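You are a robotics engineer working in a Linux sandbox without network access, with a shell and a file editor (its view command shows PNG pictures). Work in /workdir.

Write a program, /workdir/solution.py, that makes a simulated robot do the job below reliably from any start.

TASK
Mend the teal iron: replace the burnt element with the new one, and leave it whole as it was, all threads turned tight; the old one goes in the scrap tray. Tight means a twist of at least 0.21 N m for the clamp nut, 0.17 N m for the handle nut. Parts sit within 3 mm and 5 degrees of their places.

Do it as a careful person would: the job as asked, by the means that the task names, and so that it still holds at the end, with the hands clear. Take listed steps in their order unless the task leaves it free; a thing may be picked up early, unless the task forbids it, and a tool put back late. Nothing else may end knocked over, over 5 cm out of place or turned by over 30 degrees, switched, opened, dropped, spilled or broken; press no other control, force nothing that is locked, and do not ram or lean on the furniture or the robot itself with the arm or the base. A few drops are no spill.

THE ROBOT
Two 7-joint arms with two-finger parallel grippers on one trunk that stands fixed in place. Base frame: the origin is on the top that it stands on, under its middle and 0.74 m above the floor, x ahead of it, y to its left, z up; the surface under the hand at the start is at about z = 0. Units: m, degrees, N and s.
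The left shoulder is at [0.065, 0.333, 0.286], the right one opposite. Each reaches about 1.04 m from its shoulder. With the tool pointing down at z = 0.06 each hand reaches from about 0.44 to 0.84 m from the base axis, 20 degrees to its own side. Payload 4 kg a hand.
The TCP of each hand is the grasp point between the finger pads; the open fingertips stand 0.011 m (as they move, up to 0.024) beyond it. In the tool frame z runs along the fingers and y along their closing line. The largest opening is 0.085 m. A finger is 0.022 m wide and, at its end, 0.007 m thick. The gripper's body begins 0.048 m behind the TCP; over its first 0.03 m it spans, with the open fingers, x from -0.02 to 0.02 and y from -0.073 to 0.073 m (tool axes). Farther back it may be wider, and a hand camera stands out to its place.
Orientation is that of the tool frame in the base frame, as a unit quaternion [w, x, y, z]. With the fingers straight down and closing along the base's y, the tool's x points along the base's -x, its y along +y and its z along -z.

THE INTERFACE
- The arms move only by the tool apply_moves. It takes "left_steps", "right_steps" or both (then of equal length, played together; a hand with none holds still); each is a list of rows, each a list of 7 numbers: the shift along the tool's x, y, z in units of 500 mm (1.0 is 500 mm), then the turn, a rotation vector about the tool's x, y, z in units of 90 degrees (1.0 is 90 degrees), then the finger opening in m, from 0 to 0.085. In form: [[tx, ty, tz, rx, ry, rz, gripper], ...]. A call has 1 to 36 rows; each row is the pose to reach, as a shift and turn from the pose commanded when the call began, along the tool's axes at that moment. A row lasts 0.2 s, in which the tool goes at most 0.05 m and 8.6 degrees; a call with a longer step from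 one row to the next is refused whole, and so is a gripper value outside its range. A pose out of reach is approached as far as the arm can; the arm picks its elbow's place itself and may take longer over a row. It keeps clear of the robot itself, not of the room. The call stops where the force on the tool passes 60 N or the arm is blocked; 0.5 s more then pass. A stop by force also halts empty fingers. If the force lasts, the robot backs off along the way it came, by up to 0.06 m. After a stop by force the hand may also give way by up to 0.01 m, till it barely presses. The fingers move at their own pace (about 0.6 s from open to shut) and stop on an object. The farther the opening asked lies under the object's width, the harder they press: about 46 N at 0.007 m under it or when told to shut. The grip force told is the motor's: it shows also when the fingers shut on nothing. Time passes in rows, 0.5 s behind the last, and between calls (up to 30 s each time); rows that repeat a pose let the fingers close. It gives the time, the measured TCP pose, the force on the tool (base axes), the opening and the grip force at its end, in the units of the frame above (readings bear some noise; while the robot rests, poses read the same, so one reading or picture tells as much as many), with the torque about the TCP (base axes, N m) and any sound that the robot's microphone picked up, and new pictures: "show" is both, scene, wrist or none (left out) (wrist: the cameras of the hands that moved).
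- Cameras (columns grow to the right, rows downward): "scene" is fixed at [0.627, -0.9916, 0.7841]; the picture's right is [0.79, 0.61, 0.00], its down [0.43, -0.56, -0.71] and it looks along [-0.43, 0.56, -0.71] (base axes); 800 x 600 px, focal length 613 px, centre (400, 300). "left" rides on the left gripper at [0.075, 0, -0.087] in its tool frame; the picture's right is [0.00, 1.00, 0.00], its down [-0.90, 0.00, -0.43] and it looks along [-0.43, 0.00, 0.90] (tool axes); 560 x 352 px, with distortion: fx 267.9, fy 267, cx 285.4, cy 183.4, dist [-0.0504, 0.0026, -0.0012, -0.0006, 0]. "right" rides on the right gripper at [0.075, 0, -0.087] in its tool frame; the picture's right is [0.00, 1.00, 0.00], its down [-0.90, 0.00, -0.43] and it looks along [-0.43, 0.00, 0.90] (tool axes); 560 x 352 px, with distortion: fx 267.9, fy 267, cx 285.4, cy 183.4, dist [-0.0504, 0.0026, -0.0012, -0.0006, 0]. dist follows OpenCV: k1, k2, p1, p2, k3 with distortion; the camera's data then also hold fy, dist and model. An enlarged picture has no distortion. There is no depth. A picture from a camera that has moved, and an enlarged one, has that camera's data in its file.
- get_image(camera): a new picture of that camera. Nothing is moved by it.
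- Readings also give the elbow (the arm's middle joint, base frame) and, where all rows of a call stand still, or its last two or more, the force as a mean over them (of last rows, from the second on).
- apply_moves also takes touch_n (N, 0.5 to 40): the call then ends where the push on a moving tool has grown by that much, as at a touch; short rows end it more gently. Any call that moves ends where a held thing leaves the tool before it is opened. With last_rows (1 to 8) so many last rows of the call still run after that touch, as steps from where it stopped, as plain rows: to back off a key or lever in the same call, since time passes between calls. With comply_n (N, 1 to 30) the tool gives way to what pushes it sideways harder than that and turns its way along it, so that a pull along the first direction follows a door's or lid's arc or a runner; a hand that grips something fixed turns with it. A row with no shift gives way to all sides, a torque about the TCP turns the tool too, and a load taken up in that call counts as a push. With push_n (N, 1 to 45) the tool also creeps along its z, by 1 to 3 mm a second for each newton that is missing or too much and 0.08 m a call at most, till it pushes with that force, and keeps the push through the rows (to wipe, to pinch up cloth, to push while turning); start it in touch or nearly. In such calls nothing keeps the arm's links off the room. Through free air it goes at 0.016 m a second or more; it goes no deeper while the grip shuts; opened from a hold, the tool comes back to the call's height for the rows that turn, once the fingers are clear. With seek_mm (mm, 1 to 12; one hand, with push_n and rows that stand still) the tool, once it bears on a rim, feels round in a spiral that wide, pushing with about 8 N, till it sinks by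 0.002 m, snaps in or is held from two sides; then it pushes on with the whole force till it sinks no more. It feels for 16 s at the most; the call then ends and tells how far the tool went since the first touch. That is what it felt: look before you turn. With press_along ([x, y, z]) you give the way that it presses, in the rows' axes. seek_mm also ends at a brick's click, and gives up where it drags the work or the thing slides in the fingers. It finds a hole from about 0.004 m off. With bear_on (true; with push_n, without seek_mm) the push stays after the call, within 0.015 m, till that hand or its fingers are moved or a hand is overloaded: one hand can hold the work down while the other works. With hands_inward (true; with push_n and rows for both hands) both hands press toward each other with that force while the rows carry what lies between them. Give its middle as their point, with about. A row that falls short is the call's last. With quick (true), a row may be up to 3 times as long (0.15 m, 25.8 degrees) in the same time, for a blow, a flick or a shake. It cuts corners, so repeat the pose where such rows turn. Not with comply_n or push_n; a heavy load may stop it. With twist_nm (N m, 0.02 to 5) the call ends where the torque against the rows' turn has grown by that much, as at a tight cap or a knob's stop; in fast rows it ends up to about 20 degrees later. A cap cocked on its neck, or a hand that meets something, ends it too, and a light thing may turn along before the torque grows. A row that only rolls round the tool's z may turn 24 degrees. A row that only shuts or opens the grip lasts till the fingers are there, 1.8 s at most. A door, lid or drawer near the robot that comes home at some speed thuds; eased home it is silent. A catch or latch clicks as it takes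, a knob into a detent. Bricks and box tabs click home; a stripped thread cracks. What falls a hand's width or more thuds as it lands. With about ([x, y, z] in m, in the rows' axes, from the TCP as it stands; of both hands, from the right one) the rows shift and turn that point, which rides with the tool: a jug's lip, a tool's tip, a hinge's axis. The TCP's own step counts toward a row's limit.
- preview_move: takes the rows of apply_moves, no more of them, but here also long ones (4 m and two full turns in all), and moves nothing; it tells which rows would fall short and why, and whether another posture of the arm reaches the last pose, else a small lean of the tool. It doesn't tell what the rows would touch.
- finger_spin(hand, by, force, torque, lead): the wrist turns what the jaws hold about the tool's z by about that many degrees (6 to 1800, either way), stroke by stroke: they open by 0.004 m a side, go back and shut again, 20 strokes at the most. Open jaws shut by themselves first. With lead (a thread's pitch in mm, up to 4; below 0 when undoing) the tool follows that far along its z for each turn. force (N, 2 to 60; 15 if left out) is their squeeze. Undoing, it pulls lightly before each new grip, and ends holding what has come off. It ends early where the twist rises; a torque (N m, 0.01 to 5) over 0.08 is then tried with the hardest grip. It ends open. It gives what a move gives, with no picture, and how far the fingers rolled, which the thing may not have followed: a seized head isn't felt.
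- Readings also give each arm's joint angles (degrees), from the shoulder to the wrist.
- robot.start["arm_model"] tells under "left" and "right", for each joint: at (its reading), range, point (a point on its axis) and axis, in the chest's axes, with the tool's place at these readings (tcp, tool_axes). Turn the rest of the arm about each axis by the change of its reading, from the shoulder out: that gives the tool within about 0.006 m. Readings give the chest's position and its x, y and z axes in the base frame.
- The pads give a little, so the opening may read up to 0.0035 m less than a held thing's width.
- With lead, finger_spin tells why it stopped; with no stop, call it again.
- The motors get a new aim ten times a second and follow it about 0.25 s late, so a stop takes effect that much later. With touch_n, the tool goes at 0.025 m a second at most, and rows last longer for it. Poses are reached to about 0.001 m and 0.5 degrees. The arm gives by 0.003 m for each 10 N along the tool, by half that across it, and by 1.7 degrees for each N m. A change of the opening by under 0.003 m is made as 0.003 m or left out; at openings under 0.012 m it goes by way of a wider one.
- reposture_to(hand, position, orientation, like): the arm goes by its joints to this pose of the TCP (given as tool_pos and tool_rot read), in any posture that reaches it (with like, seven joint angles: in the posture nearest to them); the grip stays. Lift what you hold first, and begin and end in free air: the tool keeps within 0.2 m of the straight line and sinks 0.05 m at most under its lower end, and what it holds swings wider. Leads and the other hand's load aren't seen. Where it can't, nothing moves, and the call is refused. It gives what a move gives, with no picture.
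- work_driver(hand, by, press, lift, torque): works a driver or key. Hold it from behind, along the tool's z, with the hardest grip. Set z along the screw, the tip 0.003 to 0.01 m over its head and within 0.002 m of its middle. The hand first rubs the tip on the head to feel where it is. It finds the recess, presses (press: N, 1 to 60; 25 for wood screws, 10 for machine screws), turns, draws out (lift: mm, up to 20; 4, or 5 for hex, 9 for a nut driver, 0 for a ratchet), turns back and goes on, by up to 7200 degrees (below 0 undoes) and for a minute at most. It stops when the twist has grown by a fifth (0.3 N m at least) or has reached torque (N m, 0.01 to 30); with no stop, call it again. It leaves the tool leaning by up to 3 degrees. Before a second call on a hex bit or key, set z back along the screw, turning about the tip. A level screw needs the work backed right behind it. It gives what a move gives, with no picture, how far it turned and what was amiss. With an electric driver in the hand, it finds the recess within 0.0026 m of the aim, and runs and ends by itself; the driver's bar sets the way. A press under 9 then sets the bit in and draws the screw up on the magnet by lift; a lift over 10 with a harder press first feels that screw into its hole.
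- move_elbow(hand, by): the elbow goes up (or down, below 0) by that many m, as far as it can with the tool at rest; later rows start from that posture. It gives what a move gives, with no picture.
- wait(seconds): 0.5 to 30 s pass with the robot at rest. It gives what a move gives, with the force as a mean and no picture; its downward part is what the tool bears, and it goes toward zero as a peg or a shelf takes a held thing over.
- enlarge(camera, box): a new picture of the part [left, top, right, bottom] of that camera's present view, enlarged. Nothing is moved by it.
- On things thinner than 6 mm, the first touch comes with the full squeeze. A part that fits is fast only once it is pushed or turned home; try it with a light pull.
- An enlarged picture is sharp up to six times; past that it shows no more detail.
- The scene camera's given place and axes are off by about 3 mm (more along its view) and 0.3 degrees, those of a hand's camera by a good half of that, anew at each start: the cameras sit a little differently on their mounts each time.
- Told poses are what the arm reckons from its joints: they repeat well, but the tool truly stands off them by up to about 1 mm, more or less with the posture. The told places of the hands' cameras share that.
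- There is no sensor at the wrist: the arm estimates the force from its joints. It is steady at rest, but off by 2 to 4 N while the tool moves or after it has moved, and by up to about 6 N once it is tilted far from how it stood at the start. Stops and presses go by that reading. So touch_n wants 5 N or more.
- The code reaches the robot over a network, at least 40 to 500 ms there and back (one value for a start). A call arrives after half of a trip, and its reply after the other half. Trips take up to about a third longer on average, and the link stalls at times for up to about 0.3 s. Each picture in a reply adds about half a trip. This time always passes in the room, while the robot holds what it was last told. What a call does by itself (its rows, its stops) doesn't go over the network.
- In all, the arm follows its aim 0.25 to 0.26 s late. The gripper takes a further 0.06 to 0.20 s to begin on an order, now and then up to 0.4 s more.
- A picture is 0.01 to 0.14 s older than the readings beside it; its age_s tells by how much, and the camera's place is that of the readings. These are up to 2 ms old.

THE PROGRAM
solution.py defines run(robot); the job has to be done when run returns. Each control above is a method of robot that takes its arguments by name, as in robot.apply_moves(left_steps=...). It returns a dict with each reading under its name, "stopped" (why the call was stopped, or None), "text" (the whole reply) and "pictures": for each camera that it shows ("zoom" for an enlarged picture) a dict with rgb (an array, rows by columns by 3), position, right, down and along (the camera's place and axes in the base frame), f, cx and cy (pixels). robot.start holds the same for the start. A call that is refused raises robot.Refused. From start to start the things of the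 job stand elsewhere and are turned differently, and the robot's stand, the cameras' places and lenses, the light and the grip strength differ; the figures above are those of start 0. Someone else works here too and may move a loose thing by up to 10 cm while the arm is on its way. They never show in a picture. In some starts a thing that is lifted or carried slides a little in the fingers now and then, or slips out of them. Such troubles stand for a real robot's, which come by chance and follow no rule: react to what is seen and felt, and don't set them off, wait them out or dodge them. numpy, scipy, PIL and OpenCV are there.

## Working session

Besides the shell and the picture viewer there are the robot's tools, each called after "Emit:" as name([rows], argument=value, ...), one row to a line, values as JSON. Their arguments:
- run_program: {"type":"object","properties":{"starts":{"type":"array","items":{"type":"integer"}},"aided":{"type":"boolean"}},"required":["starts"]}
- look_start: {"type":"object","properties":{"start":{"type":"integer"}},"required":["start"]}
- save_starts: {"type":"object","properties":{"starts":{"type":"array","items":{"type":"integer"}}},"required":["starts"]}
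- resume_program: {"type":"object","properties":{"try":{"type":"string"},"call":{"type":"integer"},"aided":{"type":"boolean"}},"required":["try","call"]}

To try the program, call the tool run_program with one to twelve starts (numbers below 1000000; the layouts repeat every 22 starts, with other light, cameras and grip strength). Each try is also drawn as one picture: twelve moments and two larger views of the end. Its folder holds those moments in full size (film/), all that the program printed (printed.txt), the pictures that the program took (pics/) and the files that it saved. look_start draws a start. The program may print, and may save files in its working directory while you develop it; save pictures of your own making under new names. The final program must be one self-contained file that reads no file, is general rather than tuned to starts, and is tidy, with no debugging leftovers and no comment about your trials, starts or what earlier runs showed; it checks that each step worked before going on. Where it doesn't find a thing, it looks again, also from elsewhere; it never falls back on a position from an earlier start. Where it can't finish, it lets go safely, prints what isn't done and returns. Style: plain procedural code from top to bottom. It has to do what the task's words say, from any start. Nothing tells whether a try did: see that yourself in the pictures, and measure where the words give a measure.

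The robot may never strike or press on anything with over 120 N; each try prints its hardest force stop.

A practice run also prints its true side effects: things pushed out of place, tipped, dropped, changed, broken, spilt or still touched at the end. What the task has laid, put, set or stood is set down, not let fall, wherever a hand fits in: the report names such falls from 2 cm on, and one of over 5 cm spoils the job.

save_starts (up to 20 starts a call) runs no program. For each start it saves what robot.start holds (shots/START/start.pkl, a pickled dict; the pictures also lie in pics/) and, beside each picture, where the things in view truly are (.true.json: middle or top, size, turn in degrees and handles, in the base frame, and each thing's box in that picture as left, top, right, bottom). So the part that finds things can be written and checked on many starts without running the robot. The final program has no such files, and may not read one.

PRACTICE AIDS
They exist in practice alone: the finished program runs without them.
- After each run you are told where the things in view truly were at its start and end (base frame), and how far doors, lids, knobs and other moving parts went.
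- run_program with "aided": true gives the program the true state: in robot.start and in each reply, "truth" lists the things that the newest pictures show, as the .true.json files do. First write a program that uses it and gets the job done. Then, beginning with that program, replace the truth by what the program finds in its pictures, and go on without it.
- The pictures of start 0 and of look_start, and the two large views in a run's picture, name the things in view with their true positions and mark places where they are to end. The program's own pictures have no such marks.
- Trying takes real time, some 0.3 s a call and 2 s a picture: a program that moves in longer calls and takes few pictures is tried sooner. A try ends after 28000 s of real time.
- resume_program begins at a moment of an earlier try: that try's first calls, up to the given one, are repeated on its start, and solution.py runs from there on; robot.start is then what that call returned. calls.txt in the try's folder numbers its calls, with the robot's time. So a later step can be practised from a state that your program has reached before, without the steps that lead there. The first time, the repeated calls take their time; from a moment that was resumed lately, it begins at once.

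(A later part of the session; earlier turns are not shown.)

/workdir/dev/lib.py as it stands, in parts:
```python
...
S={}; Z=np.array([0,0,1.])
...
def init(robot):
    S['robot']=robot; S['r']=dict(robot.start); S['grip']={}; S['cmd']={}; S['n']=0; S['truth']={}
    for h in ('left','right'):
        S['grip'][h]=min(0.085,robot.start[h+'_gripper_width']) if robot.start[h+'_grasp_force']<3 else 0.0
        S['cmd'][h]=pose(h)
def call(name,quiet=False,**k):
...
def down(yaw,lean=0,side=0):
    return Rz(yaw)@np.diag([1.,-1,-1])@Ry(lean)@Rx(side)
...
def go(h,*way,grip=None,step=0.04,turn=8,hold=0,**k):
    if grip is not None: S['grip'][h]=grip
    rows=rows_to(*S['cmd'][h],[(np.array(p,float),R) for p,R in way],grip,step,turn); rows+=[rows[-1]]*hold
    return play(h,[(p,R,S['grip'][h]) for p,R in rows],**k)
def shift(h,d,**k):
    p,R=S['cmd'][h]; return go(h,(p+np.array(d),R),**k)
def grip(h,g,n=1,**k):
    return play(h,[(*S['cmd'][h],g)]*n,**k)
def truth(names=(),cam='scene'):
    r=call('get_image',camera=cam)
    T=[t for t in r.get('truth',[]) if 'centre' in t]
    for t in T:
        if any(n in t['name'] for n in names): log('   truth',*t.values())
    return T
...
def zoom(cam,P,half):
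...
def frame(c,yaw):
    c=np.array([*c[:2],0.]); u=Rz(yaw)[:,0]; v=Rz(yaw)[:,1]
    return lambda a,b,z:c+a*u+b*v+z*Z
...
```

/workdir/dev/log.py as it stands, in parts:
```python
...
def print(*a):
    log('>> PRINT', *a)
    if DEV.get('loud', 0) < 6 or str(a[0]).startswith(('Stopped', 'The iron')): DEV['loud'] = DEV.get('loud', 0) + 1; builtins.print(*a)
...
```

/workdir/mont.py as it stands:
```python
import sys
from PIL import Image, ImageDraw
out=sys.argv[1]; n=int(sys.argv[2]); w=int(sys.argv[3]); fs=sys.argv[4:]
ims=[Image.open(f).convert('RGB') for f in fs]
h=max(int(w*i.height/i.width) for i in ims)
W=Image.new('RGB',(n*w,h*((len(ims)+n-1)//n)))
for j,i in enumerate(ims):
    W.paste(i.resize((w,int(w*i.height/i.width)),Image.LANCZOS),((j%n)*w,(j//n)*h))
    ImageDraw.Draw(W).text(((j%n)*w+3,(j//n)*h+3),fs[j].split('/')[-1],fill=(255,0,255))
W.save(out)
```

```bash
cd /workdir; for s in 0 4; do echo == $s; awk '/bring plate bench/{p=1} /bring burnt/{p=0} p' runs/028_start$s/log.txt | sed 's/\[".* joints allow.*//' | grep -A9 "\] shear\|>> stick" | grep "apply1 \|apply[2-6] {'touch_n': 5\|stick" | cut -c1-190; done; echo; awk '/bring plate bench/{p=1} p' runs/028_start12/log.txt | sed 's/\[".* joints allow.*//' | grep -A7 "\] shear" | grep -A2 "touch_n': 5" | cut -c1-130 | head -24
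```

```text
== 0
>> stick {'name': 'burnt element', 'centre': [0.149, -0.54, 0.05], 'size': [0.175, 0.081, 0.023], 'yaw': 90.0, 'tilt': 0, 'foot_top_z': [0.038, 0.062]}
469 [1051] r apply1 {'touch_n': 6} p[0.1485, -0.5538, 0.0493] a[-90.0, 0.0, 180.0] F[1.1, 0.4, -3.4] T-0.01 w0.058 q[-68, 25, 1, 143, -2, 12, -19]  
471 [1055] r apply1  p[0.1486, -0.554, 0.0416] a[-90.0, 0.0, 180.0] F[1.4, 0.5, 0.1] T0.13 w0.0696 q[-68, 27, 1, 144, -3, 10, -18]  
474 [1060] r apply1  p[0.1565, -0.5576, 0.1692] a[-90.0, 0.0, 176.0] F[0.2, -0.1, 0.9] T-0.07 w0.0768 q[-61, 5, 2, 131, 5, 46, -30]  
475 [1061] r apply1  p[0.1557, -0.5577, 0.1699] a[-90.0, -0.0, 176.0] F[0.8, 0.1, 1.5] T-0.02 w0.0768 q[-61, 5, 2, 131, 5, 46, -30]  
477 [1069] r apply5 {'touch_n': 5} p[0.1561, -0.5585, 0.0333] a[-90.0, -0.0, 176.0] F[1.2, -0.9, 1.9] T-0.14 w0.0768 q[-59, 29, 5, 142, 6, 11, -33] stopped in row 5 (right hand): the force o
478 [1070] r apply1  p[0.156, -0.5586, 0.0339] a[-90.0, -0.0, 176.0] F[1.8, -1.1, 0.8] T-0.06 w0.0768 q[-59, 29, 5, 142, 6, 11, -33]  
479 [1076] r apply1  p[0.1562, -0.5586, 0.0359] a[-90.0, -0.0, 177.0] F[0.5, -1.1, 6.5] T0.11 w0.0672 q[-60, 29, 4, 142, 6, 11, -32]  
480 [1078] r apply1  p[0.1562, -0.5585, 0.0359] a[-90.0, -0.0, 177.0] F[1.8, -0.8, 0.2] T0.04 w0.076 q[-61, 29, 4, 142, 6, 11, -32]  
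>> stick {'name': 'burnt element', 'centre': [0.149, -0.539, 0.028], 'size': [0.175, 0.081, 0.023], 'yaw': 90.0, 'tilt': 0, 'foot_top_z': [0.016, 0.039]}
501 [1118] r apply1  p[0.2896, -0.5553, 0.0225] a[-90.0, -0.0, 180.0] F[1.3, -0.6, -0.4] T0.06 w0.0696 q[-46, 34, -2, 130, 6, 16, -52]  
== 4
>> stick {'name': 'burnt element', 'centre': [0.488, -0.277, 0.05], 'size': [0.175, 0.081, 0.023], 'yaw': 135.0, 'tilt': 0, 'foot_top_z': [0.038, 0.061]}
481 [1047] r apply1 {'touch_n': 6} p[0.498, -0.2874, 0.05] a[-45.0, -0.0, 180.0] F[0.7, 0.2, -5.0] T0.23 w0.058 q[6, 38, 1, 107, -1, 34, -49]  
483 [1051] r apply1  p[0.4978, -0.2873, 0.0419] a[-45.0, -0.0, 180.0] F[0.9, 0.7, 0.6] T0.2 w0.0697 q[6, 39, 1, 108, -1, 33, -49]  
486 [1056] r apply1  p[0.5047, -0.2854, 0.17] a[-45.0, -0.0, 176.0] F[0.7, 0.6, -0.8] T0.1 w0.0767 q[8, 29, 1, 95, 2, 59, -54]  
487 [1057] r apply1  p[0.5047, -0.2854, 0.17] a[-45.0, -0.0, 176.0] F[0.8, 0.6, -0.8] T0.1 w0.0767 q[8, 29, 1, 95, 2, 59, -54]  
489 [1065] r apply5 {'touch_n': 5} p[0.5051, -0.2849, 0.0329] a[-45.0, -0.0, 176.0] F[0.8, -0.9, 1.1] T0.09 w0.0767 q[8, 42, 1, 103, 2, 38, -54] stopped in row 5 (right hand): the force on t
490 [1066] r apply1  p[0.5039, -0.2851, 0.0338] a[-45.0, -0.0, 176.0] F[1.2, -1.3, -0.6] T0.04 w0.0767 q[8, 42, 2, 103, 2, 38, -54]  
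491 [1071] r apply1  p[0.5047, -0.2853, 0.0361] a[-45.0, -0.0, 177.0] F[1.1, -2.6, 3.9] T0.13 w0.0671 q[8, 41, 1, 103, 2, 38, -53]  
492 [1073] r apply1  p[0.5044, -0.2854, 0.0359] a[-45.0, 0.0, 177.0] F[1.6, -0.4, -2.1] T0.08 w0.0759 q[8, 41, 1, 103, 2, 38, -53]  
>> stick {'name': 'burnt element', 'centre': [0.487, -0.278, 0.049], 'size': [0.175, 0.081, 0.023], 'yaw': 135.0, 'tilt': 0, 'foot_top_z': [0.038, 0.061]}
507 [1096] r apply1 {'touch_n': 6} p[0.4985, -0.287, 0.0496] a[-45.0, -0.0, 180.0] F[3.5, -0.1, -5.4] T0.12 w0.058 q[7, 38, 2, 107, -2, 35, -49]  
509 [1099] r apply1  p[0.4991, -0.2874, 0.0419] a[-45.0, -0.0, 180.0] F[3.3, -1.4, -0.1] T0.14 w0.0697 q[7, 39, 2, 107, -2, 34, -49]  
512 [1104] r apply1  p[0.5051, -0.2858, 0.1707] a[-45.0, 0.0, 176.0] F[1.5, -0.4, -1.6] T-0.01 w0.0767 q[8, 29, 1, 95, 2, 59, -53]  
513 [1105] r apply1  p[0.5041, -0.2847, 0.1707] a[-45.0, -1.0, 176.0] F[1.3, -0.4, -1.7] T0.01 w0.0767 q[8, 28, 1, 96, 3, 59, -54]  
515 [1113] r apply5 {'touch_n': 5} p[0.5048, -0.285, 0.0327] a[-45.0, -1.0, 177.0] F[0.3, -0.5, 1.6] T0.09 w0.0767 q[8, 42, 2, 104, 2, 37, -54] stopped in row 5 (right hand): the force on th
516 [1114] r apply1  p[0.505, -0.2849, 0.0337] a[-45.0, -0.0, 176.0] F[1.8, 0.2, -0.5] T-0.02 w0.0767 q[9, 42, 2, 103, 2, 38, -54]  
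517 [1120] r apply1  p[0.505, -0.2847, 0.0361] a[-45.0, -0.0, 176.0] F[1.6, 1.2, 4.7] T-0.05 w0.0671 q[9, 42, 2, 103, 2, 38, -54]  
518 [1122] r apply1  p[0.505, -0.2847, 0.036] a[-45.0, -0.0, 176.0] F[2.2, 0.0, -0.8] T0.03 w0.0759 q[9, 42, 2, 103, 2, 38, -54]  
>> stick {'name': 'burnt element', 'centre': [0.488, -0.277, 0.049], 'size': [0.175, 0.081, 0.023], 'yaw': 135.0, 'tilt': 0, 'foot_top_z': [0.037, 0.061]}
532 [1144] r apply1 {'touch_n': 6} p[0.4992, -0.286, 0.0493] a[-45.0, -0.0, 180.0] F[0.6, 0.9, -4.6] T0.31 w0.058 q[7, 38, 1, 106, -1, 35, -50]  
534 [1147] r apply1  p[0.4992, -0.2861, 0.0418] a[-45.0, -0.0, 180.0] F[-0.3, 0.0, 0.4] T0.22 w0.0697 q[7, 39, 1, 107, -1, 34, -50]  
537 [1152] r apply1  p[0.5039, -0.2847, 0.1703] a[-45.0, 0.0, 176.0] F[1.7, -1.1, -0.7] T0.13 w0.0767 q[8, 29, 1, 95, 2, 59, -53]  
538 [1153] r apply1  p[0.5047, -0.285, 0.1704] a[-45.0, 0.0, 176.0] F[1.6, -1.1, -0.7] T0.1 w0.0767 q[8, 29, 1, 95, 2, 59, -53]  
540 [1161] r apply5 {'touch_n': 5} p[0.5049, -0.285, 0.0333] a[-45.0, 0.0, 176.0] F[0.8, 1.3, 0.1] T0.06 w0.0767 q[8, 42, 2, 102, 2, 39, -54] stopped in row 5 (right hand): the force on the 
541 [1162] r apply1  p[0.5036, -0.2853, 0.034] a[-45.0, -0.0, 176.0] F[1.0, 0.9, -0.5] T0.15 w0.0767 q[9, 42, 2, 103, 2, 39, -54]  
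542 [1168] r apply1  p[0.5045, -0.285, 0.0362] a[-45.0, 0.0, 176.0] F[1.9, 1.4, 2.8] T0.11 w0.0668 q[8, 42, 1, 103, 2, 39, -54]  
543 [1170] r apply1  p[0.5042, -0.2853, 0.0361] a[-45.0, 0.0, 176.0] F[2.1, -0.3, -0.5] T0.18 w0.0757 q[8, 42, 1, 103, 2, 38, -53]  
>> stick {'name': 'burnt element', 'centre': [0.488, -0.278, 0.028], 'size': [0.175, 0.081, 0.023], 'yaw': 135.0, 'tilt': 0, 'foot_top_z': [0.016, 0.039]}
563 [1209] r apply1  p[0.5401, -0.5129, 0.023] a[-45.0, -0.0, 180.0] F[2.6, -0.5, 0.2] T0.16 w0.0697 q[-19, 47, 3, 92, -4, 40, -21]  

613 [1409] l apply5 {'touch_n': 5} p[0.2072, -0.3074, 0.0319] a[-90.0, 0.0, 177.0] F[0.2, 0.9, 5.8] T-0.02 w0.0773 q[74, 63, -2, 5
614 [1410] l apply1  p[0.2065, -0.307, 0.0322] a[-90.0, 0.0, 177.0] F[-0.2, 0.6, 5.0] T0.0 w0.0766 q[75, 63, -2, 52, -1, 66, 15]  
615 [1416] l apply1  p[0.2057, -0.3087, 0.036] a[-90.0, -0.0, 177.0] F[-1.5, -0.4, 8.3] T-0.12 w0.0672 q[75, 63, -2, 52, -1, 66, 1
--
639 [1466] l apply5 {'touch_n': 5} p[0.2056, -0.3077, 0.0329] a[-90.0, 0.0, 176.0] F[-2.4, -0.2, 3.3] T0.01 w0.0766 q[75, 63, -1, 
640 [1467] l apply1  p[0.206, -0.3074, 0.0336] a[-90.0, 0.0, 176.0] F[-1.9, -1.1, 2.5] T-0.06 w0.0766 q[75, 63, -1, 52, -3, 66, 16
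641 [1473] l apply1  p[0.2062, -0.308, 0.0363] a[-90.0, 0.0, 176.0] F[-1.0, 0.1, 4.9] T-0.03 w0.0672 q[75, 63, -1, 52, -2, 67, 15]
--
665 [1523] l apply5 {'touch_n': 5} p[0.2063, -0.3082, 0.0327] a[-90.0, 0.0, 176.0] F[-1.3, -0.2, 1.7] T-0.06 w0.0766 q[75, 63, -1,
666 [1524] l apply1  p[0.2065, -0.3083, 0.034] a[-90.0, -0.0, 176.0] F[-1.3, -0.8, 0.1] T-0.18 w0.0766 q[75, 63, -1, 52, -3, 66, 1
667 [1530] l apply1  p[0.2062, -0.3084, 0.0361] a[-90.0, -0.0, 176.0] F[-2.9, -1.4, 5.1] T-0.09 w0.0672 q[75, 63, -1, 52, -3, 66, 
--
690 [1580] l apply5 {'touch_n': 5} p[0.2067, -0.308, 0.0325] a[-90.0, 0.0, 177.0] F[-1.3, -0.4, 2.4] T-0.16 w0.0766 q[75, 63, -2, 
691 [1581] l apply1  p[0.2067, -0.307, 0.0336] a[-90.0, 0.0, 177.0] F[0.0, -1.0, 1.5] T-0.12 w0.0766 q[75, 63, -2, 52, -2, 66, 15]
692 [1587] l apply1  p[0.2059, -0.308, 0.036] a[-90.0, 0.0, 177.0] F[-2.7, -1.2, 6.5] T-0.17 w0.0668 q[75, 63, -2, 52, -2, 66, 15]
--
715 [1637] l apply5 {'touch_n': 5} p[0.2068, -0.3077, 0.033] a[-90.0, 0.0, 176.0] F[-2.4, -0.7, 2.6] T0.01 w0.0766 q[74, 63, -2, 5
716 [1638] l apply1  p[0.2063, -0.3072, 0.0339] a[-90.0, 0.0, 176.0] F[-1.5, -1.5, 1.0] T-0.04 w0.0766 q[74, 63, -2, 52, -2, 66, 1
717 [1644] l apply1  p[0.206, -0.3077, 0.0362] a[-90.0, 0.0, 176.0] F[-1.2, 0.6, 5.3] T-0.09 w0.0668 q[75, 63, -2, 52, -2, 66, 15]
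--
741 [1694] l apply5 {'touch_n': 5} p[0.2062, -0.3081, 0.0327] a[-90.0, 0.0, 176.0] F[-1.7, -0.6, 2.1] T0.08 w0.0766 q[75, 63, -2, 
742 [1695] l apply1  p[0.2062, -0.3081, 0.0336] a[-90.0, 0.0, 176.0] F[-1.4, -0.7, 0.5] T0.0 w0.0766 q[74, 63, -2, 52, -2, 66, 15]
743 [1702] l apply1  p[0.2059, -0.3084, 0.036] a[-90.0, -0.0, 177.0] F[-2.8, -1.2, 3.6] T-0.12 w0.0668 q[75, 63, -2, 52, -2, 66, 1
--
```

```bash
cd /workdir; for r in 012 013 014 015 017 018 019 022; do echo == $r; sed -n '/^def run/,$p' runs/${r}_start4/solution.py | tail -18 | cut -c1-200; grep "truth\|>>" runs/${r}_start4/log.txt | grep -i "burnt\|>>" | cut -c1-130| head -12; done
```

```text
== 012
    init(robot); h='right'
    go('left',((0.33,0.25,0.36),down(200)))
    F=frame((0.4893,-0.2775),135)
    go(h,(F(0,0,0.18),down(315)),(F(0.155,-0.13,0.18),down(315)),step=0.03)
    lower(h,0.025); grip(h,0.05); shift(h,(0,0,0.18))
    view(h,F(0,0,0.06),315,0.25); zoom(h,F(0,0,0.06),0.14)
    go(h,(F(0,0,0.2),down(315)),(F(0,0,0.076),down(315)),grip=0.06)
    grip(h,0); shift(h,(0,0,0.03),step=0.01,hold=2); zoom('scene',F(0,0,0.06),0.14)
    shift(h,(0,0,0.105),step=0.015,hold=2,show='wrist'); zoom('scene',F(0,0,0.09),0.16)
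    truth(['hood','clamp','plate','burnt'])
    go(h,(F(0.03,0.15,0.21),down(315)),step=0.02)
    lower(h,0.06); grip(h,0.06); shift(h,(0,0,0.15))
    truth(['hood','clamp','plate','burnt','knob'])
    zoom('scene',F(0,0,0.05),0.12); zoom('scene',F(0,0,0.04),0.04);zoom('scene',F(-0.07,0,0.03),0.04)
    view(h,F(0,0,0.03),315,0.27); zoom(h,F(0,0,0.03),0.14)
    view(h,F(0,0,0.03),315,0.27,lean=25); zoom(h,F(0,0,0.03),0.14)
    view(h,F(0,0,0.03),225,0.24,lean=0); zoom(h,F(0,0,0.03),0.14);zoom(h,F(0,0,0.03),0.04);zoom(h,F(-0.075,0,0.03),0.04)
    view(h,F(0,0,0.03),225,0.24,lean=-35); zoom(h,F(0,0,0.03),0.14);zoom(h,F(0,0,0.03),0.04);zoom(h,F(-0.075,0,0.03),0.04)
   truth burnt element [0.488, -0.277, 0.028] [0.175, 0.081, 0.023] 135.0 0 [0.016, 0.039]
   truth burnt element [0.488, -0.277, 0.028] [0.175, 0.081, 0.023] 135.0 0 [0.016, 0.039]
== 013
    shift(h,(0,0,0.08))
    go(h,(F(0,0,0.2),down(315)),grip=0.038)
    p=F(0,0,0.058)
    go(h,(p,down(315)),step=0.02,hold=2); zoom('scene',F(0,0,0.09),0.1)
    play(h,roll(p,315,255,0.038,per=10)+[(p,down(255),0.038)]*2); zoom('scene',F(0,0,0.09),0.1)
    for i in range(24):
        grip(h,0)
        dz=0.001/3
        play(h,roll(p,255,375,0,dz=dz)); p=p+Z*dz
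        if i==0: zoom('scene',F(0,0,0.09),0.1)
        if i>=8:
            shift(h,(0,0,0.003),hold=2)
            if S['r']['right_wrist_force'][2]>-3: log('free at',i+1); break
            shift(h,(0,0,-0.003))
        grip(h,0.038)
        play(h,roll(p,375,255,0.038))
    p=S['cmd'][h][0]; play(h,roll(p,375,315,0))
    shift(h,(0,0,0.045),step=0.01,hold=2); zoom('scene',F(0,0,0.06),0.04); truth(['clamp'])
== 014
        if i==0: zoom('scene',F(0,0,0.09),0.1)
        if i>=8:
            shift(h,(0,0,0.003),hold=2)
            if S['r']['right_wrist_force'][2]>-3: log('free at',i+1); break
            shift(h,(0,0,-0.003))
        grip(h,0.038)
        play(h,roll(p,375,255,0.038))
    p=S['cmd'][h][0]; play(h,roll(p,375,315,0))
    shift(h,(0,0,0.045),step=0.01,hold=2); zoom('scene',F(0,0,0.06),0.04); truth(['clamp'])
    shift(h,(0,0,0.08)); go(h,(F(0.17,0.0,0.18),down(315))); lower(h,0.028); grip(h,0.04); shift(h,(0,0,0.16))
    go(h,(F(-0.012,0,0.18),down(315)),grip=0.072); go(h,(F(-0.012,0,0.042),down(315)),step=0.02)
    grip(h,0); zoom('scene',F(0,0,0.09),0.1); shift(h,(0,0,0.13),step=0.015,hold=2,show='wrist'); zoom('scene',F(0,0,0.09),0.14); truth(['plate'])
    go(h,(F(0.22,0.07,0.172),down(315)),step=0.02); lower(h,0.023); grip(h,0.072); shift(h,(0,0,0.18))
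    R=down(135,35); p=F(-0.076,0,0.0285)-R[:,2]*0.023
    go(h,(F(0,0,0.22),down(315)),(F(0,0,0.22),down(405)),(p+Z*0.15,R),grip=0.048); zoom(h,F(0,0,0.02),0.14)
    go(h,(p+Z*0.03-R[:,2]*0.0,R),(p,R),step=0.02,hold=2); grip(h,0,show='wrist'); zoom('scene',F(-0.05,0,0.09),0.1)
    shift(h,(0,0,0.03),step=0.01,hold=2); truth(['burnt'])
    shift(h,(0,0,0.1),step=0.015,hold=2,show='wrist');zoom('scene',F(0,0,0.09),0.14); truth(['burnt'])
   truth burnt element [0.274, -0.161, 0.012] [0.175, 0.081, 0.023] 135.0 0 [0.0, 0.023]
   truth burnt element [0.274, -0.161, 0.012] [0.175, 0.081, 0.023] 135.0 0 [0.0, 0.023]
== 015
def run(robot):
    init(robot); h='right'
    F=frame((0.4896,-0.2777),135)
    S['cmd'][h]=(F(-0.012,0,0.042),down(315))
    grip(h,0); shift(h,(0,0,0.13),step=0.015,hold=2); truth(['plate','burnt'])
    go(h,(F(0.1,-0.04,0.19),down(315)),step=0.02)
    c=F(0.1,-0.04,0.19)
    go(h,(c,down(135+360)),turn=6)
    c=F(0.14,-0.04,0.12); go(h,(c+Z*0.07,down(135)),(c,down(135)),hold=2)
    G=frame(c,135)
    R=down(315,35); p=G(0.064,0,0.12-0.042+0.0285)-R[:,2]*0.023
    go('left',(p+Z*0.12-R[:,2]*0.08,down(260,10)),(p-R[:,2]*0.06,R),grip=0.048); go('left',(p,R),step=0.015,hold=2)
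    zoom('scene',G(0.03,0,0.12),0.1)
    grip('left',0,show='wrist')
    for i in range(14):
        shift(h,(0,0,0.002),hold=2)
        log('    left F',S['r']['left_wrist_force'],S['r']['left_ft_torque'],S['r']['left_tool_pos'])
        if i in (3,7,13): zoom('scene',G(0.0,0,0.12),0.1); truth(['plate','burnt'])
   truth burnt element [0.487, -0.276, 0.157] [0.175, 0.081, 0.023] 135.0 0 [0.146, 0.169]
== 017
def run(robot):
    init(robot); h='right'
    F=frame((0.4896,-0.2777),135)
    S['cmd'][h]=(F(-0.012,0,0.042),down(315))
    grip(h,0)
    for a in (0.002,0.003,0.004,0.005,0.006,0.008):
        for s in (1,-1): go(h,(F(-0.012,s*a,0.042),down(315)),hold=2,step=0.003)
        go(h,(F(-0.012,0,0.042),down(315)),hold=1,step=0.003)
        go(h,(F(-0.012,0,0.062),down(315)),hold=1,step=0.005)
        T=truth(['burnt'])
        if any('burnt' in t['name'] and t['centre'][2]<0.032 for t in T): break
        go(h,(F(-0.012,0,0.042),down(315)),hold=1,step=0.005)
    zoom('scene',F(0,0,0.04),0.1)
   truth burnt element [0.487, -0.276, 0.047] [0.175, 0.081, 0.023] 135.0 0 [0.036, 0.059]
   truth burnt element [0.487, -0.276, 0.048] [0.175, 0.081, 0.023] 135.0 0 [0.036, 0.059]
   truth burnt element [0.487, -0.276, 0.047] [0.175, 0.081, 0.023] 135.0 0 [0.035, 0.059]
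   truth burnt element [0.487, -0.276, 0.048] [0.175, 0.081, 0.023] 135.0 0 [0.036, 0.059]
   truth burnt element [0.487, -0.276, 0.047] [0.175, 0.081, 0.023] 135.0 0 [0.035, 0.059]
   truth burnt element [0.487, -0.276, 0.047] [0.175, 0.081, 0.023] 135.0 0 [0.036, 0.059]
== 018
    init(robot); h='right'
    F=frame((0.4896,-0.2777),135); R=down(315)
    S['cmd'][h]=(F(-0.012,0,0.042),R)
    def free():
        go(h,(F(-0.012,0,0.062),R),hold=1,step=0.005)
        T=truth(['burnt'])
        if any('burnt' in t['name'] and t['centre'][2]<0.032 for t in T): return True
        go(h,(F(-0.012,0,0.042),R),hold=1,step=0.005)
    grip(h,0)
    for a in (0.004,0.007):
        for s in (1,-1): go(h,(F(-0.012+s*a,0,0.042),R),hold=2,step=0.003)
        go(h,(F(-0.012,0,0.042),R),hold=1,step=0.003)
        if free(): return
    grip(h,0.078); go(h,(F(-0.016,0.006,0.045),down(315,0,4)))
    go(h,(F(-0.016,0.006,0.028),down(315,0,4)),touch_n=5,step=0.002); zoom('scene',F(0,0,0.03),0.06)
    shift(h,(0,0,0.001)); grip(h,0,show='wrist'); zoom('scene',F(0,0,0.03),0.06); truth(['burnt','plate'])
    grip(h,0.078); go(h,(F(-0.016,0.006,0.045),down(315,0,4)),(F(-0.012,0,0.042),R)); grip(h,0); free()
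    zoom('scene',F(0,0,0.04),0.1)
   truth burnt element [0.487, -0.276, 0.047] [0.175, 0.081, 0.023] 135.0 0 [0.035, 0.059]
   truth burnt element [0.487, -0.276, 0.047] [0.175, 0.081, 0.023] 135.0 0 [0.035, 0.059]
   truth burnt element [0.488, -0.275, 0.028] [0.175, 0.081, 0.023] 135.0 0 [0.016, 0.039]
   truth burnt element [0.488, -0.275, 0.028] [0.175, 0.081, 0.023] 135.0 0 [0.016, 0.039]
== 019
    shift(h,(0,0,0.13),step=0.015,hold=2); truth(['burnt'])
    go(h,(F(0.22,0.07,0.172),R),step=0.02); lower(h,0.023); grip(h,0.072); shift(h,(0,0,0.18))
    def pinch(G,yaw,z):
        R=down(yaw,12); return G(-0.078,0,z+0.0065)-R[:,2]*0.023,R
    p,R=pinch(F,135,0.016)
    go(h,(F(0,0,0.22),down(315)),(F(0,0,0.22),down(405)),(p+Z*0.15,R),grip=0.048); zoom(h,F(-0.02,0,0.02),0.14)
    go(h,(p+Z*0.11-R[:,2]*0.0,R),(p+Z*0.01,R),(p,R),step=0.015,hold=2); grip(h,0); zoom(h,F(-0.03,0,0.02),0.09); zoom('scene',F(-0.05,0,0.09),0.1)
    shift(h,(0,0,0.13),step=0.015,hold=2); zoom(h,F(-0.03,0,0.15),0.09); zoom('scene',F(0,0,0.09),0.14); truth(['burnt'])
    p,R=pinch(frame((0.703,-0.429),36),36,0.004)
    go(h,(p+Z*0.15,R),step=0.03); lower(h,p[2]); grip(h,0.048); shift(h,(0,0,0.18)); truth(['burnt'])
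    G=frame(np.array([0.348,-0.031])-0.002*Rz(-67)[:2,0],-67)
    p,R=pinch(G,-67,0)
    go(h,(F(0,0,0.22),down(315)),(p+Z*0.15,R)); zoom(h,G(-0.02,0,0),0.14)
    go(h,(p,R),step=0.02,hold=2); zoom(h,G(-0.03,0,0),0.09); grip(h,0); zoom(h,G(-0.03,0,0),0.09)
    shift(h,(0,0,0.16),step=0.02)
    p,R=pinch(F,135,0.016)
    go(h,(F(0.03,0,0.2),down(30,12)),(p+Z*0.13,R),step=0.03,turn=6,hold=2); zoom(h,F(-0.03,0,0.15),0.09); zoom('scene',F(0,0,0.14),0.1); truth(['new'])
    go(h,(p+Z*0.10,R),step=0.002,touch_n=5); zoom(h,F(-0.03,0,0.13),0.09); zoom('scene',F(0,0,0.13),0.1); truth(['new'])
   truth burnt element [0.488, -0.274, 0.157] [0.175, 0.081, 0.023] 135.0 0 [0.146, 0.169]
   truth burnt element [0.276, -0.159, 0.012] [0.175, 0.081, 0.023] 135.0 0 [0.0, 0.023]
   truth burnt element [0.276, -0.159, 0.012] [0.175, 0.081, 0.023] 135.0 0 [0.0, 0.023]
== 022
    p,R=pinch(G,-67,0)
    go(h,(F(0,0,0.22),down(315)),(p+Z*0.15,R))
    go(h,(p,R),step=0.02,hold=2); grip(h,0)
    shift(h,(0,0,0.16),step=0.02)
    p,R=pinch(F,135,0.016)
    go(h,(F(0.03,0,0.2),down(30,12)),(p+Z*0.13,R),step=0.03,turn=6,hold=2)
    go(h,(p+Z*0.10,R),step=0.002,touch_n=5); go(h,(p-Z*0.005,R),step=0.005,touch_n=6); truth(['new'])
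    grip(h,0.048); shift(h,(0,0,0.16),step=0.02); zoom(h,F(-0.02,0,0.02),0.14)
    R=down(315)
    def fetch(p,g,z):
        go(h,(p*[1,1,0]+Z*0.2,R),grip=g); go(h,(p+Z*0.09,R),hold=2); zoom(h,p-Z*0.02,0.1); go(h,(p,R),step=0.02,hold=1); grip(h,0); go(h,(p*[1,1,0]+Z*z,R),step=0.02)
    go(h,(F(0,0,0.22),down(405)))
    fetch(F(0.22,0.07,0.0235),0.072,0.18)
    go(h,(F(-0.012,0,0.18),R),(F(-0.012,0,0.165),R),step=0.02,hold=2); zoom(h,F(-0.05,0,0.15),0.09)
    go(h,(F(-0.012,0,0.035),R),step=0.004,touch_n=6); truth(['pressure']); grip(h,0.072); shift(h,(0,0,0.15))
    fetch(F(0.17,0,0.026),0.04,0.18)
    go(h,(F(0,0,0.18),R),(F(0,0,0.105),R),step=0.02,hold=2); zoom(h,F(0,0,0.08),0.03)
    go(h,(F(0,0,0.05),R),step=0.002,touch_n=6); truth(['clamp']); zoom('scene',F(0,0,0.05),0.04)
   truth burnt element [0.488, -0.276, 0.028] [0.175, 0.081, 0.023] 135.0 0 [0.016, 0.039]
   truth burnt element [0.488, -0.276, 0.157] [0.175, 0.081, 0.023] 135.0 0 [0.145, 0.169]
   truth burnt element [0.704, -0.43, 0.016] [0.175, 0.081, 0.023] 36.0 0 [0.004, 0.027]
```

```bash
cd /workdir; cat mk.sh; sed -n 1,60p dev/lib.py | cut -c1-220; grep -n "45[789]\.\|460\." runs/021_start4/calls.txt | cut -c1-160; head -5 runs/021_start4/calls.txt | cut -c1-200
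```

```text
#!/bin/sh
cat /workdir/dev/lib.py - > /workdir/solution.py
import numpy as np, pickle, time, json
from scipy.spatial.transform import Rotation as Rot
np.set_printoptions(precision=4,suppress=True,linewidth=200)
S={}; Z=np.array([0,0,1.])
def log(*a):
    with open('log.txt','a') as f: print(*a,file=f)
def init(robot):
    S['robot']=robot; S['r']=dict(robot.start); S['grip']={}; S['cmd']={}; S['n']=0; S['truth']={}
    for h in ('left','right'):
        S['grip'][h]=min(0.085,robot.start[h+'_gripper_width']) if robot.start[h+'_grasp_force']<3 else 0.0
        S['cmd'][h]=pose(h)
def call(name,quiet=False,**k):
    try: r=getattr(S['robot'],name)(**k)
    except S['robot'].Refused as e:
        log('REFUSED',name,e); raise
    S['r'].update(r); S['n']+=1
    if not quiet and name not in('enlarge','get_image'):
        ks={a:b for a,b in k.items() if 'steps' not in a}
        h=k.get('hand') or ('left' if 'left_steps' in k else 'right')
        extra=[l for l in r['text'].split('\n') if not l.startswith(("left_","right_","time","chest","left joints","right joints","stop"))]
        R=S['r']
        log(f"{S['n']} [{R['time']:.1f}] {h[0]} {name[:6]} {ks or ''} p{R[h+'_tool_pos']} F{R[h+'_wrist_force']} T{R[h+'_ft_torque']} w{R[h+'_gripper_width']} g{R[h+'_grasp_force']} q{[round(x) for x in R[h+'_joint angle
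        if r['stopped'] or name!='apply_moves' and name!='wait' or 'push_n' in k or 'out of reach' in r['text']: S['cmd'][h]=pose(h)
    return r
def pose(h):
    w,x,y,z=S['r'][h+'_tool_rot']
    return np.array(S['r'][h+'_tool_pos']),Rot.from_quat([x,y,z,w]).as_matrix()
def Rz(a): return Rot.from_euler('z',a,degrees=True).as_matrix()
def Ry(a): return Rot.from_euler('y',a,degrees=True).as_matrix()
def Rx(a): return Rot.from_euler('x',a,degrees=True).as_matrix()
def down(yaw,lean=0,side=0):
    return Rz(yaw)@np.diag([1.,-1,-1])@Ry(lean)@Rx(side)
def rows_to(p0,R0,way,grip,step=0.04,turn=8):
    rows=[];pa,Ra=p0,R0
    for p,R in way:
        rv=Rot.from_matrix(Ra.T@R).as_rotvec()
        n=int(max(1,np.ceil(np.linalg.norm(p-pa)/step),np.ceil(np.degrees(np.linalg.norm(rv))/turn)))
        for i in range(1,n+1):
            rows.append((pa+(p-pa)*i/n,Ra@Rot.from_rotvec(rv*i/n).as_matrix()))
        pa,Ra=p,R
    return rows
def play(h,rows,**k):
    r=None
    while rows:
        p0,R0=S['cmd'][h]; part=rows[:36]; rows=rows[36:]
        steps=[[*map(float,R0.T@(p-p0)/0.5),*map(float,np.degrees(Rot.from_matrix(R0.T@R).as_rotvec())/90),float(g)] for p,R,g in part]
        S['cmd'][h]=part[-1][:2]; S['grip'][h]=part[-1][2]
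        r=call('apply_moves',**{h+'_steps':steps},**k)
        if 'out of reach' in r['text'] or (r['stopped'] and not ('touch_n' in k or 'twist_nm' in k or 'push_n' in k)): raise RuntimeError(r['text'][-300:])
        if r is None or r['stopped']: return r
    return r
def go(h,*way,grip=None,step=0.04,turn=8,hold=0,**k):
    if grip is not None: S['grip'][h]=grip
    rows=rows_to(*S['cmd'][h],[(np.array(p,float),R) for p,R in way],grip,step,turn); rows+=[rows[-1]]*hold
    return play(h,[(p,R,S['grip'][h]) for p,R in rows],**k)
def shift(h,d,**k):
    p,R=S['cmd'][h]; return go(h,(p+np.array(d),R),**k)
def grip(h,g,n=1,**k):
    return play(h,[(*S['cmd'][h],g)]*n,**k)
def truth(names=(),cam='scene'):
219:219 457.4 s apply_moves
220:220 459.6 s apply_moves
221:221 460.6 s apply_moves
1 3.2 s apply_moves
2 6.3 s apply_moves
3 8.2 s apply_moves
4 13.9 s apply_moves
5 19.2 s apply_moves
```

```bash
cd /workdir; ./mk.sh <<'E'
def run(robot):
    init(robot); h='right'
    F=frame((0.4896,-0.2777),135); R=down(315)
    S['cmd'][h]=(F(-0.012,0,0.042),R)
    def free(tag):
        grip(h,0); go(h,(F(-0.012,0,0.057),R),hold=1,step=0.005)
        T=truth()
        z=[t['centre'][2] for t in T if 'burnt' in t['name']]
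        print('>>',tag,z)
        go(h,(F(-0.012,0,0.0415),R),hold=1,step=0.005); grip(h,0.07)
        return z and z[0]<0.033
    def block(lift):
        Q=down(135,12); p=F(-0.078,0,0.016+0.0065)-Q[:,2]*0.023
        go(h,(F(-0.012,0,0.2),R)); go(h,(F(0,0,0.22),down(405)),(p+Z*0.15,Q),grip=0.048)
        go(h,(p+Z*0.01,Q),(p,Q),step=0.02,hold=2); grip(h,0,n=3); zoom(h,F(-0.03,0,0.02),0.09)
        if lift: shift(h,(0,0,lift),hold=2); shift(h,(0,0,-lift),hold=2)
        grip(h,0.048); go(h,(p+Z*0.15,Q)); go(h,(F(0,0,0.22),down(405)),(F(-0.012,0,0.2),R),grip=0.07); go(h,(F(-0.012,0,0.042),R),step=0.02,hold=2)
    if free('plain'): return
    block(0)
    ok=free('block gripped')
    if not ok:
        block(0.004); ok=free('block lifted')
    if ok:
        call('wait',seconds=30); free('after wait')
        grip(h,0); go(h,(F(-0.012,0,0.036),R),hold=3,step=0.002); go(h,(F(-0.012,0,0.042),R)); grip(h,0.07);  free('pressed')
E
```

```text
(no output)
```

Emit:
resume_program(try="021_start4", call=219, aided=true)

```text
start 4: the program ran to its end; ended at 529 s after 35 calls; force stops 0; side effects: none; picture: runs/029_start4/film.png
truly, at the start (base frame, m): new element middle [0.348, -0.031, 0.012], turned -67.0 degrees; iron hood middle [0.486, -0.275, 0.039], turned 135.0 degrees; iron handle middle [0.489, -0.278, 0.091], turned 135.0 degrees; heat knob middle [0.489, -0.278, 0.069], turned 135.0 degrees; handle nut middle [0.529, -0.318, 0.127], turned 135.0 degrees; handle nut middle [0.449, -0.238, 0.127], turned 135.0 degrees; scrap tray top [0.703, -0.429, 0.004], turned 126.0 degrees; leaflet middle [0.277, -0.542, 0.133], turned 147.0 degrees; reel pin middle [0.205, -0.057, 0.044], turned -45.0 degrees; soleplate middle [0.481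, -0.27, 0.07], turned 135.0 degrees; reel pin middle [0.169, -0.022, 0.044], turned -45.0 degrees; blue reel middle [0.261, 0.091, 0.021], turned -45.0 degrees; yellow reel middle [0.208, 0.038, 0.021], turned -45.0 degrees; reel pin middle [0.134, 0.014, 0.044], turned -45.0 degrees
truly, at the end (base frame, m): new element middle [0.348, -0.031, 0.012], turned -67.0 degrees; pressure plate middle [0.482, -0.27, 0.025], turned 135.0 degrees; iron hood middle [0.36, -0.36, 0.023], turned 135.0 degrees; iron handle middle [0.624, -0.228, 0.029], turned 136.0 degrees; clamp nut middle [0.369, -0.156, 0.007], turned -159.0 degrees; heat knob middle [0.472, -0.076, 0.007], turned 145.0 degrees; handle nut middle [0.546, -0.15, 0.007], turned 12.0 degrees; handle nut middle [0.51, -0.115, 0.007], turned 7.0 degrees; burnt element middle [0.487, -0.276, 0.028], turned 135.0 degrees; scrap tray top [0.703, -0.429, 0.004], turned 126.0 degrees; soleplate middle [0.481, -0.269, 0.07], turned 135.0 degrees; scrap tray middle [0.703, -0.429, 0.011], turned 126.0 degrees; leaflet middle [0.277, -0.542, 0.133], turned 147.0 degrees; reel pin middle [0.205, -0.057, 0.044], turned -45.0 degrees; red reel middle [0.208, 0.144, 0.021], turned -45.0 degrees; brass nut middle [0.756, -0.559, 0.007], turned -45.0 degrees
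>> plain [0.042]
>> block gripped [0.042]
>> block lifted [0.042]
```

```bash
cd /workdir; cut -c1-200 runs/029_start4/log.txt; ls runs/029_start4/pics; python mont.py pics/m.png 2 600 $(ls runs/029_start4/pics/*zoom*.png | tail -2)
```

```text
1 [460.9] r apply_  p[0.4977, -0.2863, 0.0415] F[0.1, 0.6, 0.1] T[0.06, 0.11, 0.14] w0.058 g44.3 q[12, 39, 10, 108, -11, 34, -41]  
2 [462.5] r apply_  p[0.4969, -0.2866, 0.0558] F[0.7, 1.1, -5.9] T[-0.14, 0.06, 0.13] w0.058 g45.3 q[12, 37, 10, 107, -11, 36, -41]  
4 [464.6] r apply_  p[0.4974, -0.2865, 0.0415] F[1.4, -0.2, -2.6] T[-0.19, -0.16, 0.32] w0.058 g45.1 q[12, 39, 10, 108, -11, 34, -41]  
5 [465.8] r apply_  p[0.4973, -0.2867, 0.0407] F[0.9, 0.2, -0.3] T[-0.05, 0.02, 0.3] w0.0707 g0.1 q[12, 39, 10, 108, -11, 34, -40]  
6 [467.5] r apply_  p[0.4973, -0.2869, 0.1996] F[1.7, -0.1, -1.5] T[0.02, 0.13, 0.02] w0.0707 g0.0 q[15, 24, 14, 98, -6, 59, -45]  
7 [473.1] r apply_  p[0.5468, -0.3372, 0.1938] F[0.5, -1.3, 0.4] T[0.25, 0.06, 0.17] w0.0489 g0.0 q[-22, 40, -30, 77, 10, 76, 129]  
8 [476.0] r apply_  p[0.5473, -0.3368, 0.0444] F[2.5, -0.6, -0.7] T[0.24, 0.32, 0.33] w0.0489 g0.0 q[-21, 51, -26, 86, 14, 56, 128]  
9 [477.6] r apply_  p[0.5475, -0.3368, 0.0447] F[2.4, -0.2, -0.8] T[0.09, 0.23, 0.25] w0.0359 g44.4 q[-21, 51, -26, 86, 14, 56, 128]  
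11 [479.1] r apply_  p[0.5475, -0.3368, 0.0446] F[2.5, -0.4, -0.8] T[0.21, 0.33, 0.34] w0.0476 g0.0 q[-21, 51, -26, 86, 14, 56, 128]  
12 [480.8] r apply_  p[0.5468, -0.3367, 0.1943] F[1.5, -0.9, -1.7] T[0.24, 0.06, 0.02] w0.0476 g0.0 q[-23, 40, -30, 77, 10, 75, 128]  
13 [486.4] r apply_  p[0.4974, -0.2865, 0.1987] F[1.4, -0.9, 1.2] T[0.1, 0.1, 0.16] w0.0707 g0.2 q[14, 24, 13, 98, -6, 59, -45]  
14 [489.1] r apply_  p[0.4974, -0.2867, 0.041] F[2.2, -0.6, -0.6] T[0.1, 0.22, 0.32] w0.0707 g0.0 q[12, 39, 9, 108, -11, 34, -40]  
15 [491.0] r apply_  p[0.4974, -0.2868, 0.0412] F[2.0, -1.0, -0.7] T[0.0, 0.06, 0.25] w0.058 g44.5 q[12, 39, 9, 108, -11, 34, -40]  
16 [492.6] r apply_  p[0.4975, -0.2869, 0.0556] F[1.6, 0.2, -6.3] T[0.01, 0.19, 0.04] w0.058 g44.5 q[12, 37, 10, 107, -10, 36, -41]  
18 [494.7] r apply_  p[0.4975, -0.2867, 0.0412] F[0.1, -1.9, -5.0] T[0.23, -0.04, 0.24] w0.058 g44.9 q[12, 39, 9, 108, -11, 34, -40]  
19 [495.9] r apply_  p[0.4977, -0.2866, 0.0413] F[0.3, -1.8, -2.0] T[0.27, -0.02, 0.25] w0.0707 g0.1 q[12, 39, 9, 108, -11, 34, -40]  
20 [497.6] r apply_  p[0.4973, -0.2862, 0.1995] F[2.3, 1.2, -0.5] T[-0.11, 0.16, 0.14] w0.0707 g0.0 q[15, 24, 13, 98, -6, 59, -45]  
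21 [503.2] r apply_  p[0.5474, -0.3378, 0.1944] F[1.5, -1.1, -0.9] T[0.28, 0.17, 0.13] w0.0489 g0.0 q[-22, 40, -30, 77, 10, 76, 129]  
22 [506.2] r apply_  p[0.5473, -0.3369, 0.0442] F[1.2, -0.9, 2.0] T[0.15, 0.11, 0.3] w0.0489 g0.0 q[-20, 51, -25, 86, 14, 55, 128]  
23 [508.0] r apply_  p[0.5473, -0.337, 0.0442] F[0.9, -0.9, 1.8] T[0.08, 0.1, 0.31] w0.0359 g44.7 q[-20, 51, -25, 86, 14, 55, 128]  
25 [509.7] r apply_  p[0.5472, -0.3372, 0.0468] F[1.3, -0.5, -5.5] T[-0.12, -0.09, 0.12] w0.0359 g44.0 q[-20, 50, -25, 87, 14, 55, 128]  
26 [511.1] r apply_  p[0.5478, -0.3371, 0.0445] F[2.5, -1.2, -1.2] T[0.37, 0.4, 0.23] w0.0359 g44.8 q[-20, 51, -25, 86, 14, 55, 128]  
27 [512.2] r apply_  p[0.5477, -0.337, 0.0445] F[2.1, -0.6, -0.5] T[0.23, 0.25, 0.2] w0.0476 g0.0 q[-20, 51, -25, 86, 14, 55, 128]  
28 [513.8] r apply_  p[0.5472, -0.3373, 0.1945] F[2.1, 0.2, -0.2] T[0.02, 0.25, 0.04] w0.0476 g0.1 q[-22, 40, -30, 78, 10, 75, 129]  
29 [519.3] r apply_  p[0.4973, -0.2872, 0.1986] F[1.5, -0.2, -1.8] T[0.12, 0.2, 0.25] w0.0707 g0.0 q[14, 24, 12, 98, -6, 59, -45]  
30 [522.1] r apply_  p[0.4973, -0.2867, 0.041] F[2.6, 0.9, 0.1] T[-0.04, 0.39, 0.27] w0.0707 g0.0 q[12, 39, 9, 108, -11, 34, -41]  
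31 [523.9] r apply_  p[0.4973, -0.2868, 0.0411] F[2.5, 0.7, 1.2] T[0.1, 0.51, 0.42] w0.058 g44.5 q[12, 39, 9, 108, -10, 34, -41]  
32 [525.5] r apply_  p[0.4979, -0.2872, 0.0557] F[0.8, -0.2, -5.5] T[0.07, 0.07, 0.01] w0.058 g44.4 q[12, 37, 10, 107, -10, 36, -41]  
34 [527.7] r apply_  p[0.4977, -0.287, 0.0411] F[-0.3, 0.2, -4.6] T[0.06, 0.0, 0.26] w0.058 g44.3 q[12, 39, 9, 108, -11, 34, -41]  
35 [528.8] r apply_  p[0.4976, -0.2868, 0.0404] F[-0.3, 0.5, -0.9] T[0.07, -0.01, 0.23] w0.0707 g0.1 q[12, 39, 9, 108, -11, 34, -41]  
263_scene.json
263_scene.png
270_zoom.json
270_zoom.png
278_scene.json
278_scene.png
285_zoom.json
285_zoom.png
295_scene.json
295_scene.png
```

View /workdir/pics/m.png

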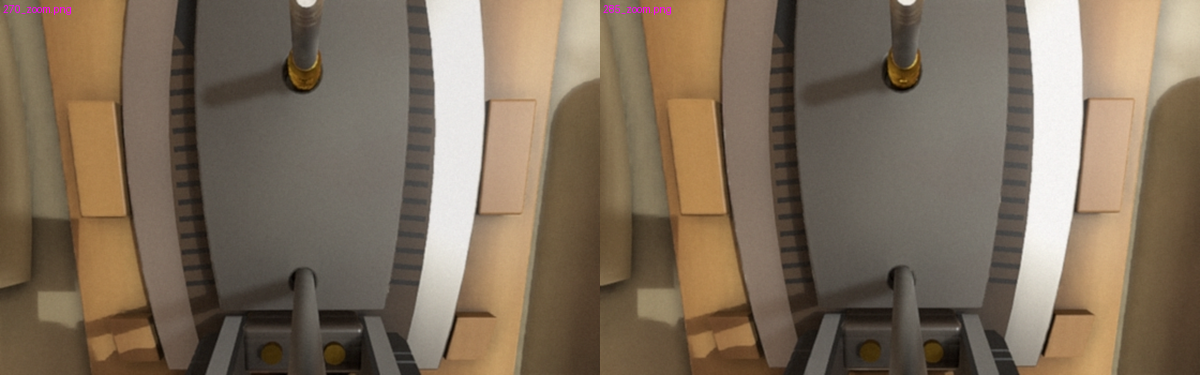

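```bash
cd /workdir; cat > /tmp/exp.py <<'E'
def run(robot):
    init(robot); h='right'
    F=frame((0.4896,-0.2777),135); R=down(315)
    S['cmd'][h]=(F(-0.012,0,0.042),R)
    grip(h,0)
    def tr():
        T=truth(); return [(t['name'][:4],t['centre'],t['yaw'],t['tilt']) for t in T if t['name'][:4] in('burn','pres','sole')]
    for du,dv,a in TESTS:
        Q=down(315+a)
        go(h,(F(-0.012+du,dv,0.042),Q),hold=2,step=0.003); f0=S['r']['right_wrist_force'],S['r']['right_ft_torque'][2]
        go(h,(F(-0.012+du,dv,0.050),Q),hold=1,step=0.002); f1=S['r']['right_wrist_force']
        T=tr(); print('>>',du,dv,a,f0,f1,T)
        go(h,(F(-0.012,0,0.050),R),hold=1,step=0.003)
        if [t for t in T if t[0]=='burn'][0][1][2]<0.031: break
        go(h,(F(-0.012,0,0.042),R),hold=1,step=0.003)
    go(h,(F(-0.012,0,0.062),R),hold=1,step=0.005); print(tr())
E
(echo "TESTS=[(0,0.002,0),(0,-0.003,0),(0,0.005,0),(0,-0.008,0),(0,0.012,0),(0,0,2),(0,0,-4),(0,0,7)]"; cat /tmp/exp.py) | ./mk.sh
```

```text
(no output)
```

Emit:
resume_program(try="021_start4", call=219, aided=true)

```text
start 4: the program ran to its end; ended at 514 s after 42 calls; force stops 0; side effects: di plate is still touched; picture: runs/030_start4/film.png
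truly, at the start (base frame, m): new element middle [0.348, -0.031, 0.012], turned -67.0 degrees; iron hood middle [0.486, -0.275, 0.039], turned 135.0 degrees; iron handle middle [0.489, -0.278, 0.091], turned 135.0 degrees; heat knob middle [0.489, -0.278, 0.069], turned 135.0 degrees; handle nut middle [0.529, -0.318, 0.127], turned 135.0 degrees; handle nut middle [0.449, -0.238, 0.127], turned 135.0 degrees; scrap tray top [0.703, -0.429, 0.004], turned 126.0 degrees; leaflet middle [0.277, -0.542, 0.133], turned 147.0 degrees; reel pin middle [0.205, -0.057, 0.044], turned -45.0 degrees; soleplate middle [0.481, -0.27, 0.07], turned 135.0 degrees; reel pin middle [0.169, -0.022, 0.044], turned -45.0 degrees; blue reel middle [0.261, 0.091, 0.021], turned -45.0 degrees; yellow reel middle [0.208, 0.038, 0.021], turned -45.0 degrees; reel pin middle [0.134, 0.014, 0.044], turned -45.0 degrees
truly, at the end (base frame, m): new element middle [0.348, -0.031, 0.012], turned -67.0 degrees; pressure plate middle [0.481, -0.27, 0.043], turned 133.0 degrees; iron hood middle [0.36, -0.36, 0.023], turned 135.0 degrees; iron handle middle [0.624, -0.228, 0.029], turned 136.0 degrees; clamp nut middle [0.369, -0.156, 0.007], turned -159.0 degrees; heat knob middle [0.472, -0.076, 0.007], turned 145.0 degrees; handle nut middle [0.546, -0.15, 0.007], turned 12.0 degrees; handle nut middle [0.51, -0.115, 0.007], turned 7.0 degrees; burnt element middle [0.487, -0.275, 0.046], turned 133.0 degrees; scrap tray top [0.703, -0.429, 0.004], turned 126.0 degrees; soleplate middle [0.481, -0.269, 0.07], turned 134.0 degrees; scrap tray middle [0.703, -0.429, 0.011], turned 126.0 degrees; leaflet middle [0.277, -0.542, 0.133], turned 147.0 degrees; reel pin middle [0.205, -0.057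, 0.044], turned -45.0 degrees; red reel middle [0.208, 0.144, 0.021], turned -45.0 degrees; brass nut middle [0.756, -0.559, 0.007], turned -45.0 degrees
>> 0 0.002 0 ([1.4, 2.4, 0.0], 0.21) [0.6, 0.8, -5.1] [('pres', [0.48, -0.272, 0.031], 135.0, 0), ('burn', [0.485, -0.277, 0.034], 135.0, 0), ('sole', [0.48, -0.27, 0.07], 135.0, 0)]
>> 0 -0.003 0 ([-2.3, -2.3, -2.9], 0.21) [-0.9, -3.6, -6.1] [('pres', [0.483, -0.269, 0.032], 135.0, 0), ('burn', [0.489, -0.275, 0.035], 135.0, 0), ('sole', [0.481, -0.269, 0.07], 135.0, 0)]
>> 0 0.005 0 ([4.7, 2.7, -5.0], 0.21) [4.5, 2.4, -6.6] [('pres', [0.479, -0.272, 0.031], 135.0, 0), ('burn', [0.485, -0.277, 0.034], 135.0, 0), ('sole', [0.479, -0.27, 0.07], 135.0, 0)]
>> 0 -0.008 0 ([-7.3, -8.9, -0.5], 0.36) [-5.4, -6.9, -7.9] [('pres', [0.482, -0.268, 0.029], 135.0, 1), ('burn', [0.488, -0.274, 0.032], 135.0, 1), ('sole', [0.481, -0.268, 0.071], 135.0, 1)]
>> 0 0.012 0 ([12.1, 10.3, -5.6], -0.09) [10.5, 9.6, -7.6] [('pres', [0.479, -0.273, 0.033], 135.0, 1), ('burn', [0.485, -0.278, 0.036], 135.0, 1), ('sole', [0.475, -0.274, 0.075], 135.0, 6)]
>> 0 0 2 ([0.1, -2.2, -3.7], 0.15) [0.9, -0.7, -5.5] [('pres', [0.48, -0.271, 0.032], 137.0, 0), ('burn', [0.486, -0.276, 0.035], 137.0, 0), ('sole', [0.48, -0.27, 0.07], 135.0, 0)]
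>> 0 0 -4 ([0.4, -3.2, -3.4], 0.95) [-0.2, -0.6, -11.7] [('pres', [0.481, -0.269, 0.03], 132.0, 0), ('burn', [0.486, -0.275, 0.033], 132.0, 0), ('sole', [0.481, -0.269, 0.07], 134.0, 0)]
>> 0 0 7 ([1.4, 1.0, -2.4], -1.53) [4.6, 1.9, -12.6] [('pres', [0.481, -0.271, 0.027], 137.0, 1), ('burn', [0.486, -0.276, 0.03], 137.0, 1), ('sole', [0.48, -0.27, 0.07], 136.0, 0)]
[('pres', [0.481, -0.27, 0.043], 133.0, 1), ('burn', [0.487, -0.275, 0.046], 133.0, 1), ('sole', [0.481, -0.269, 0.07], 134.0, 0)]
```

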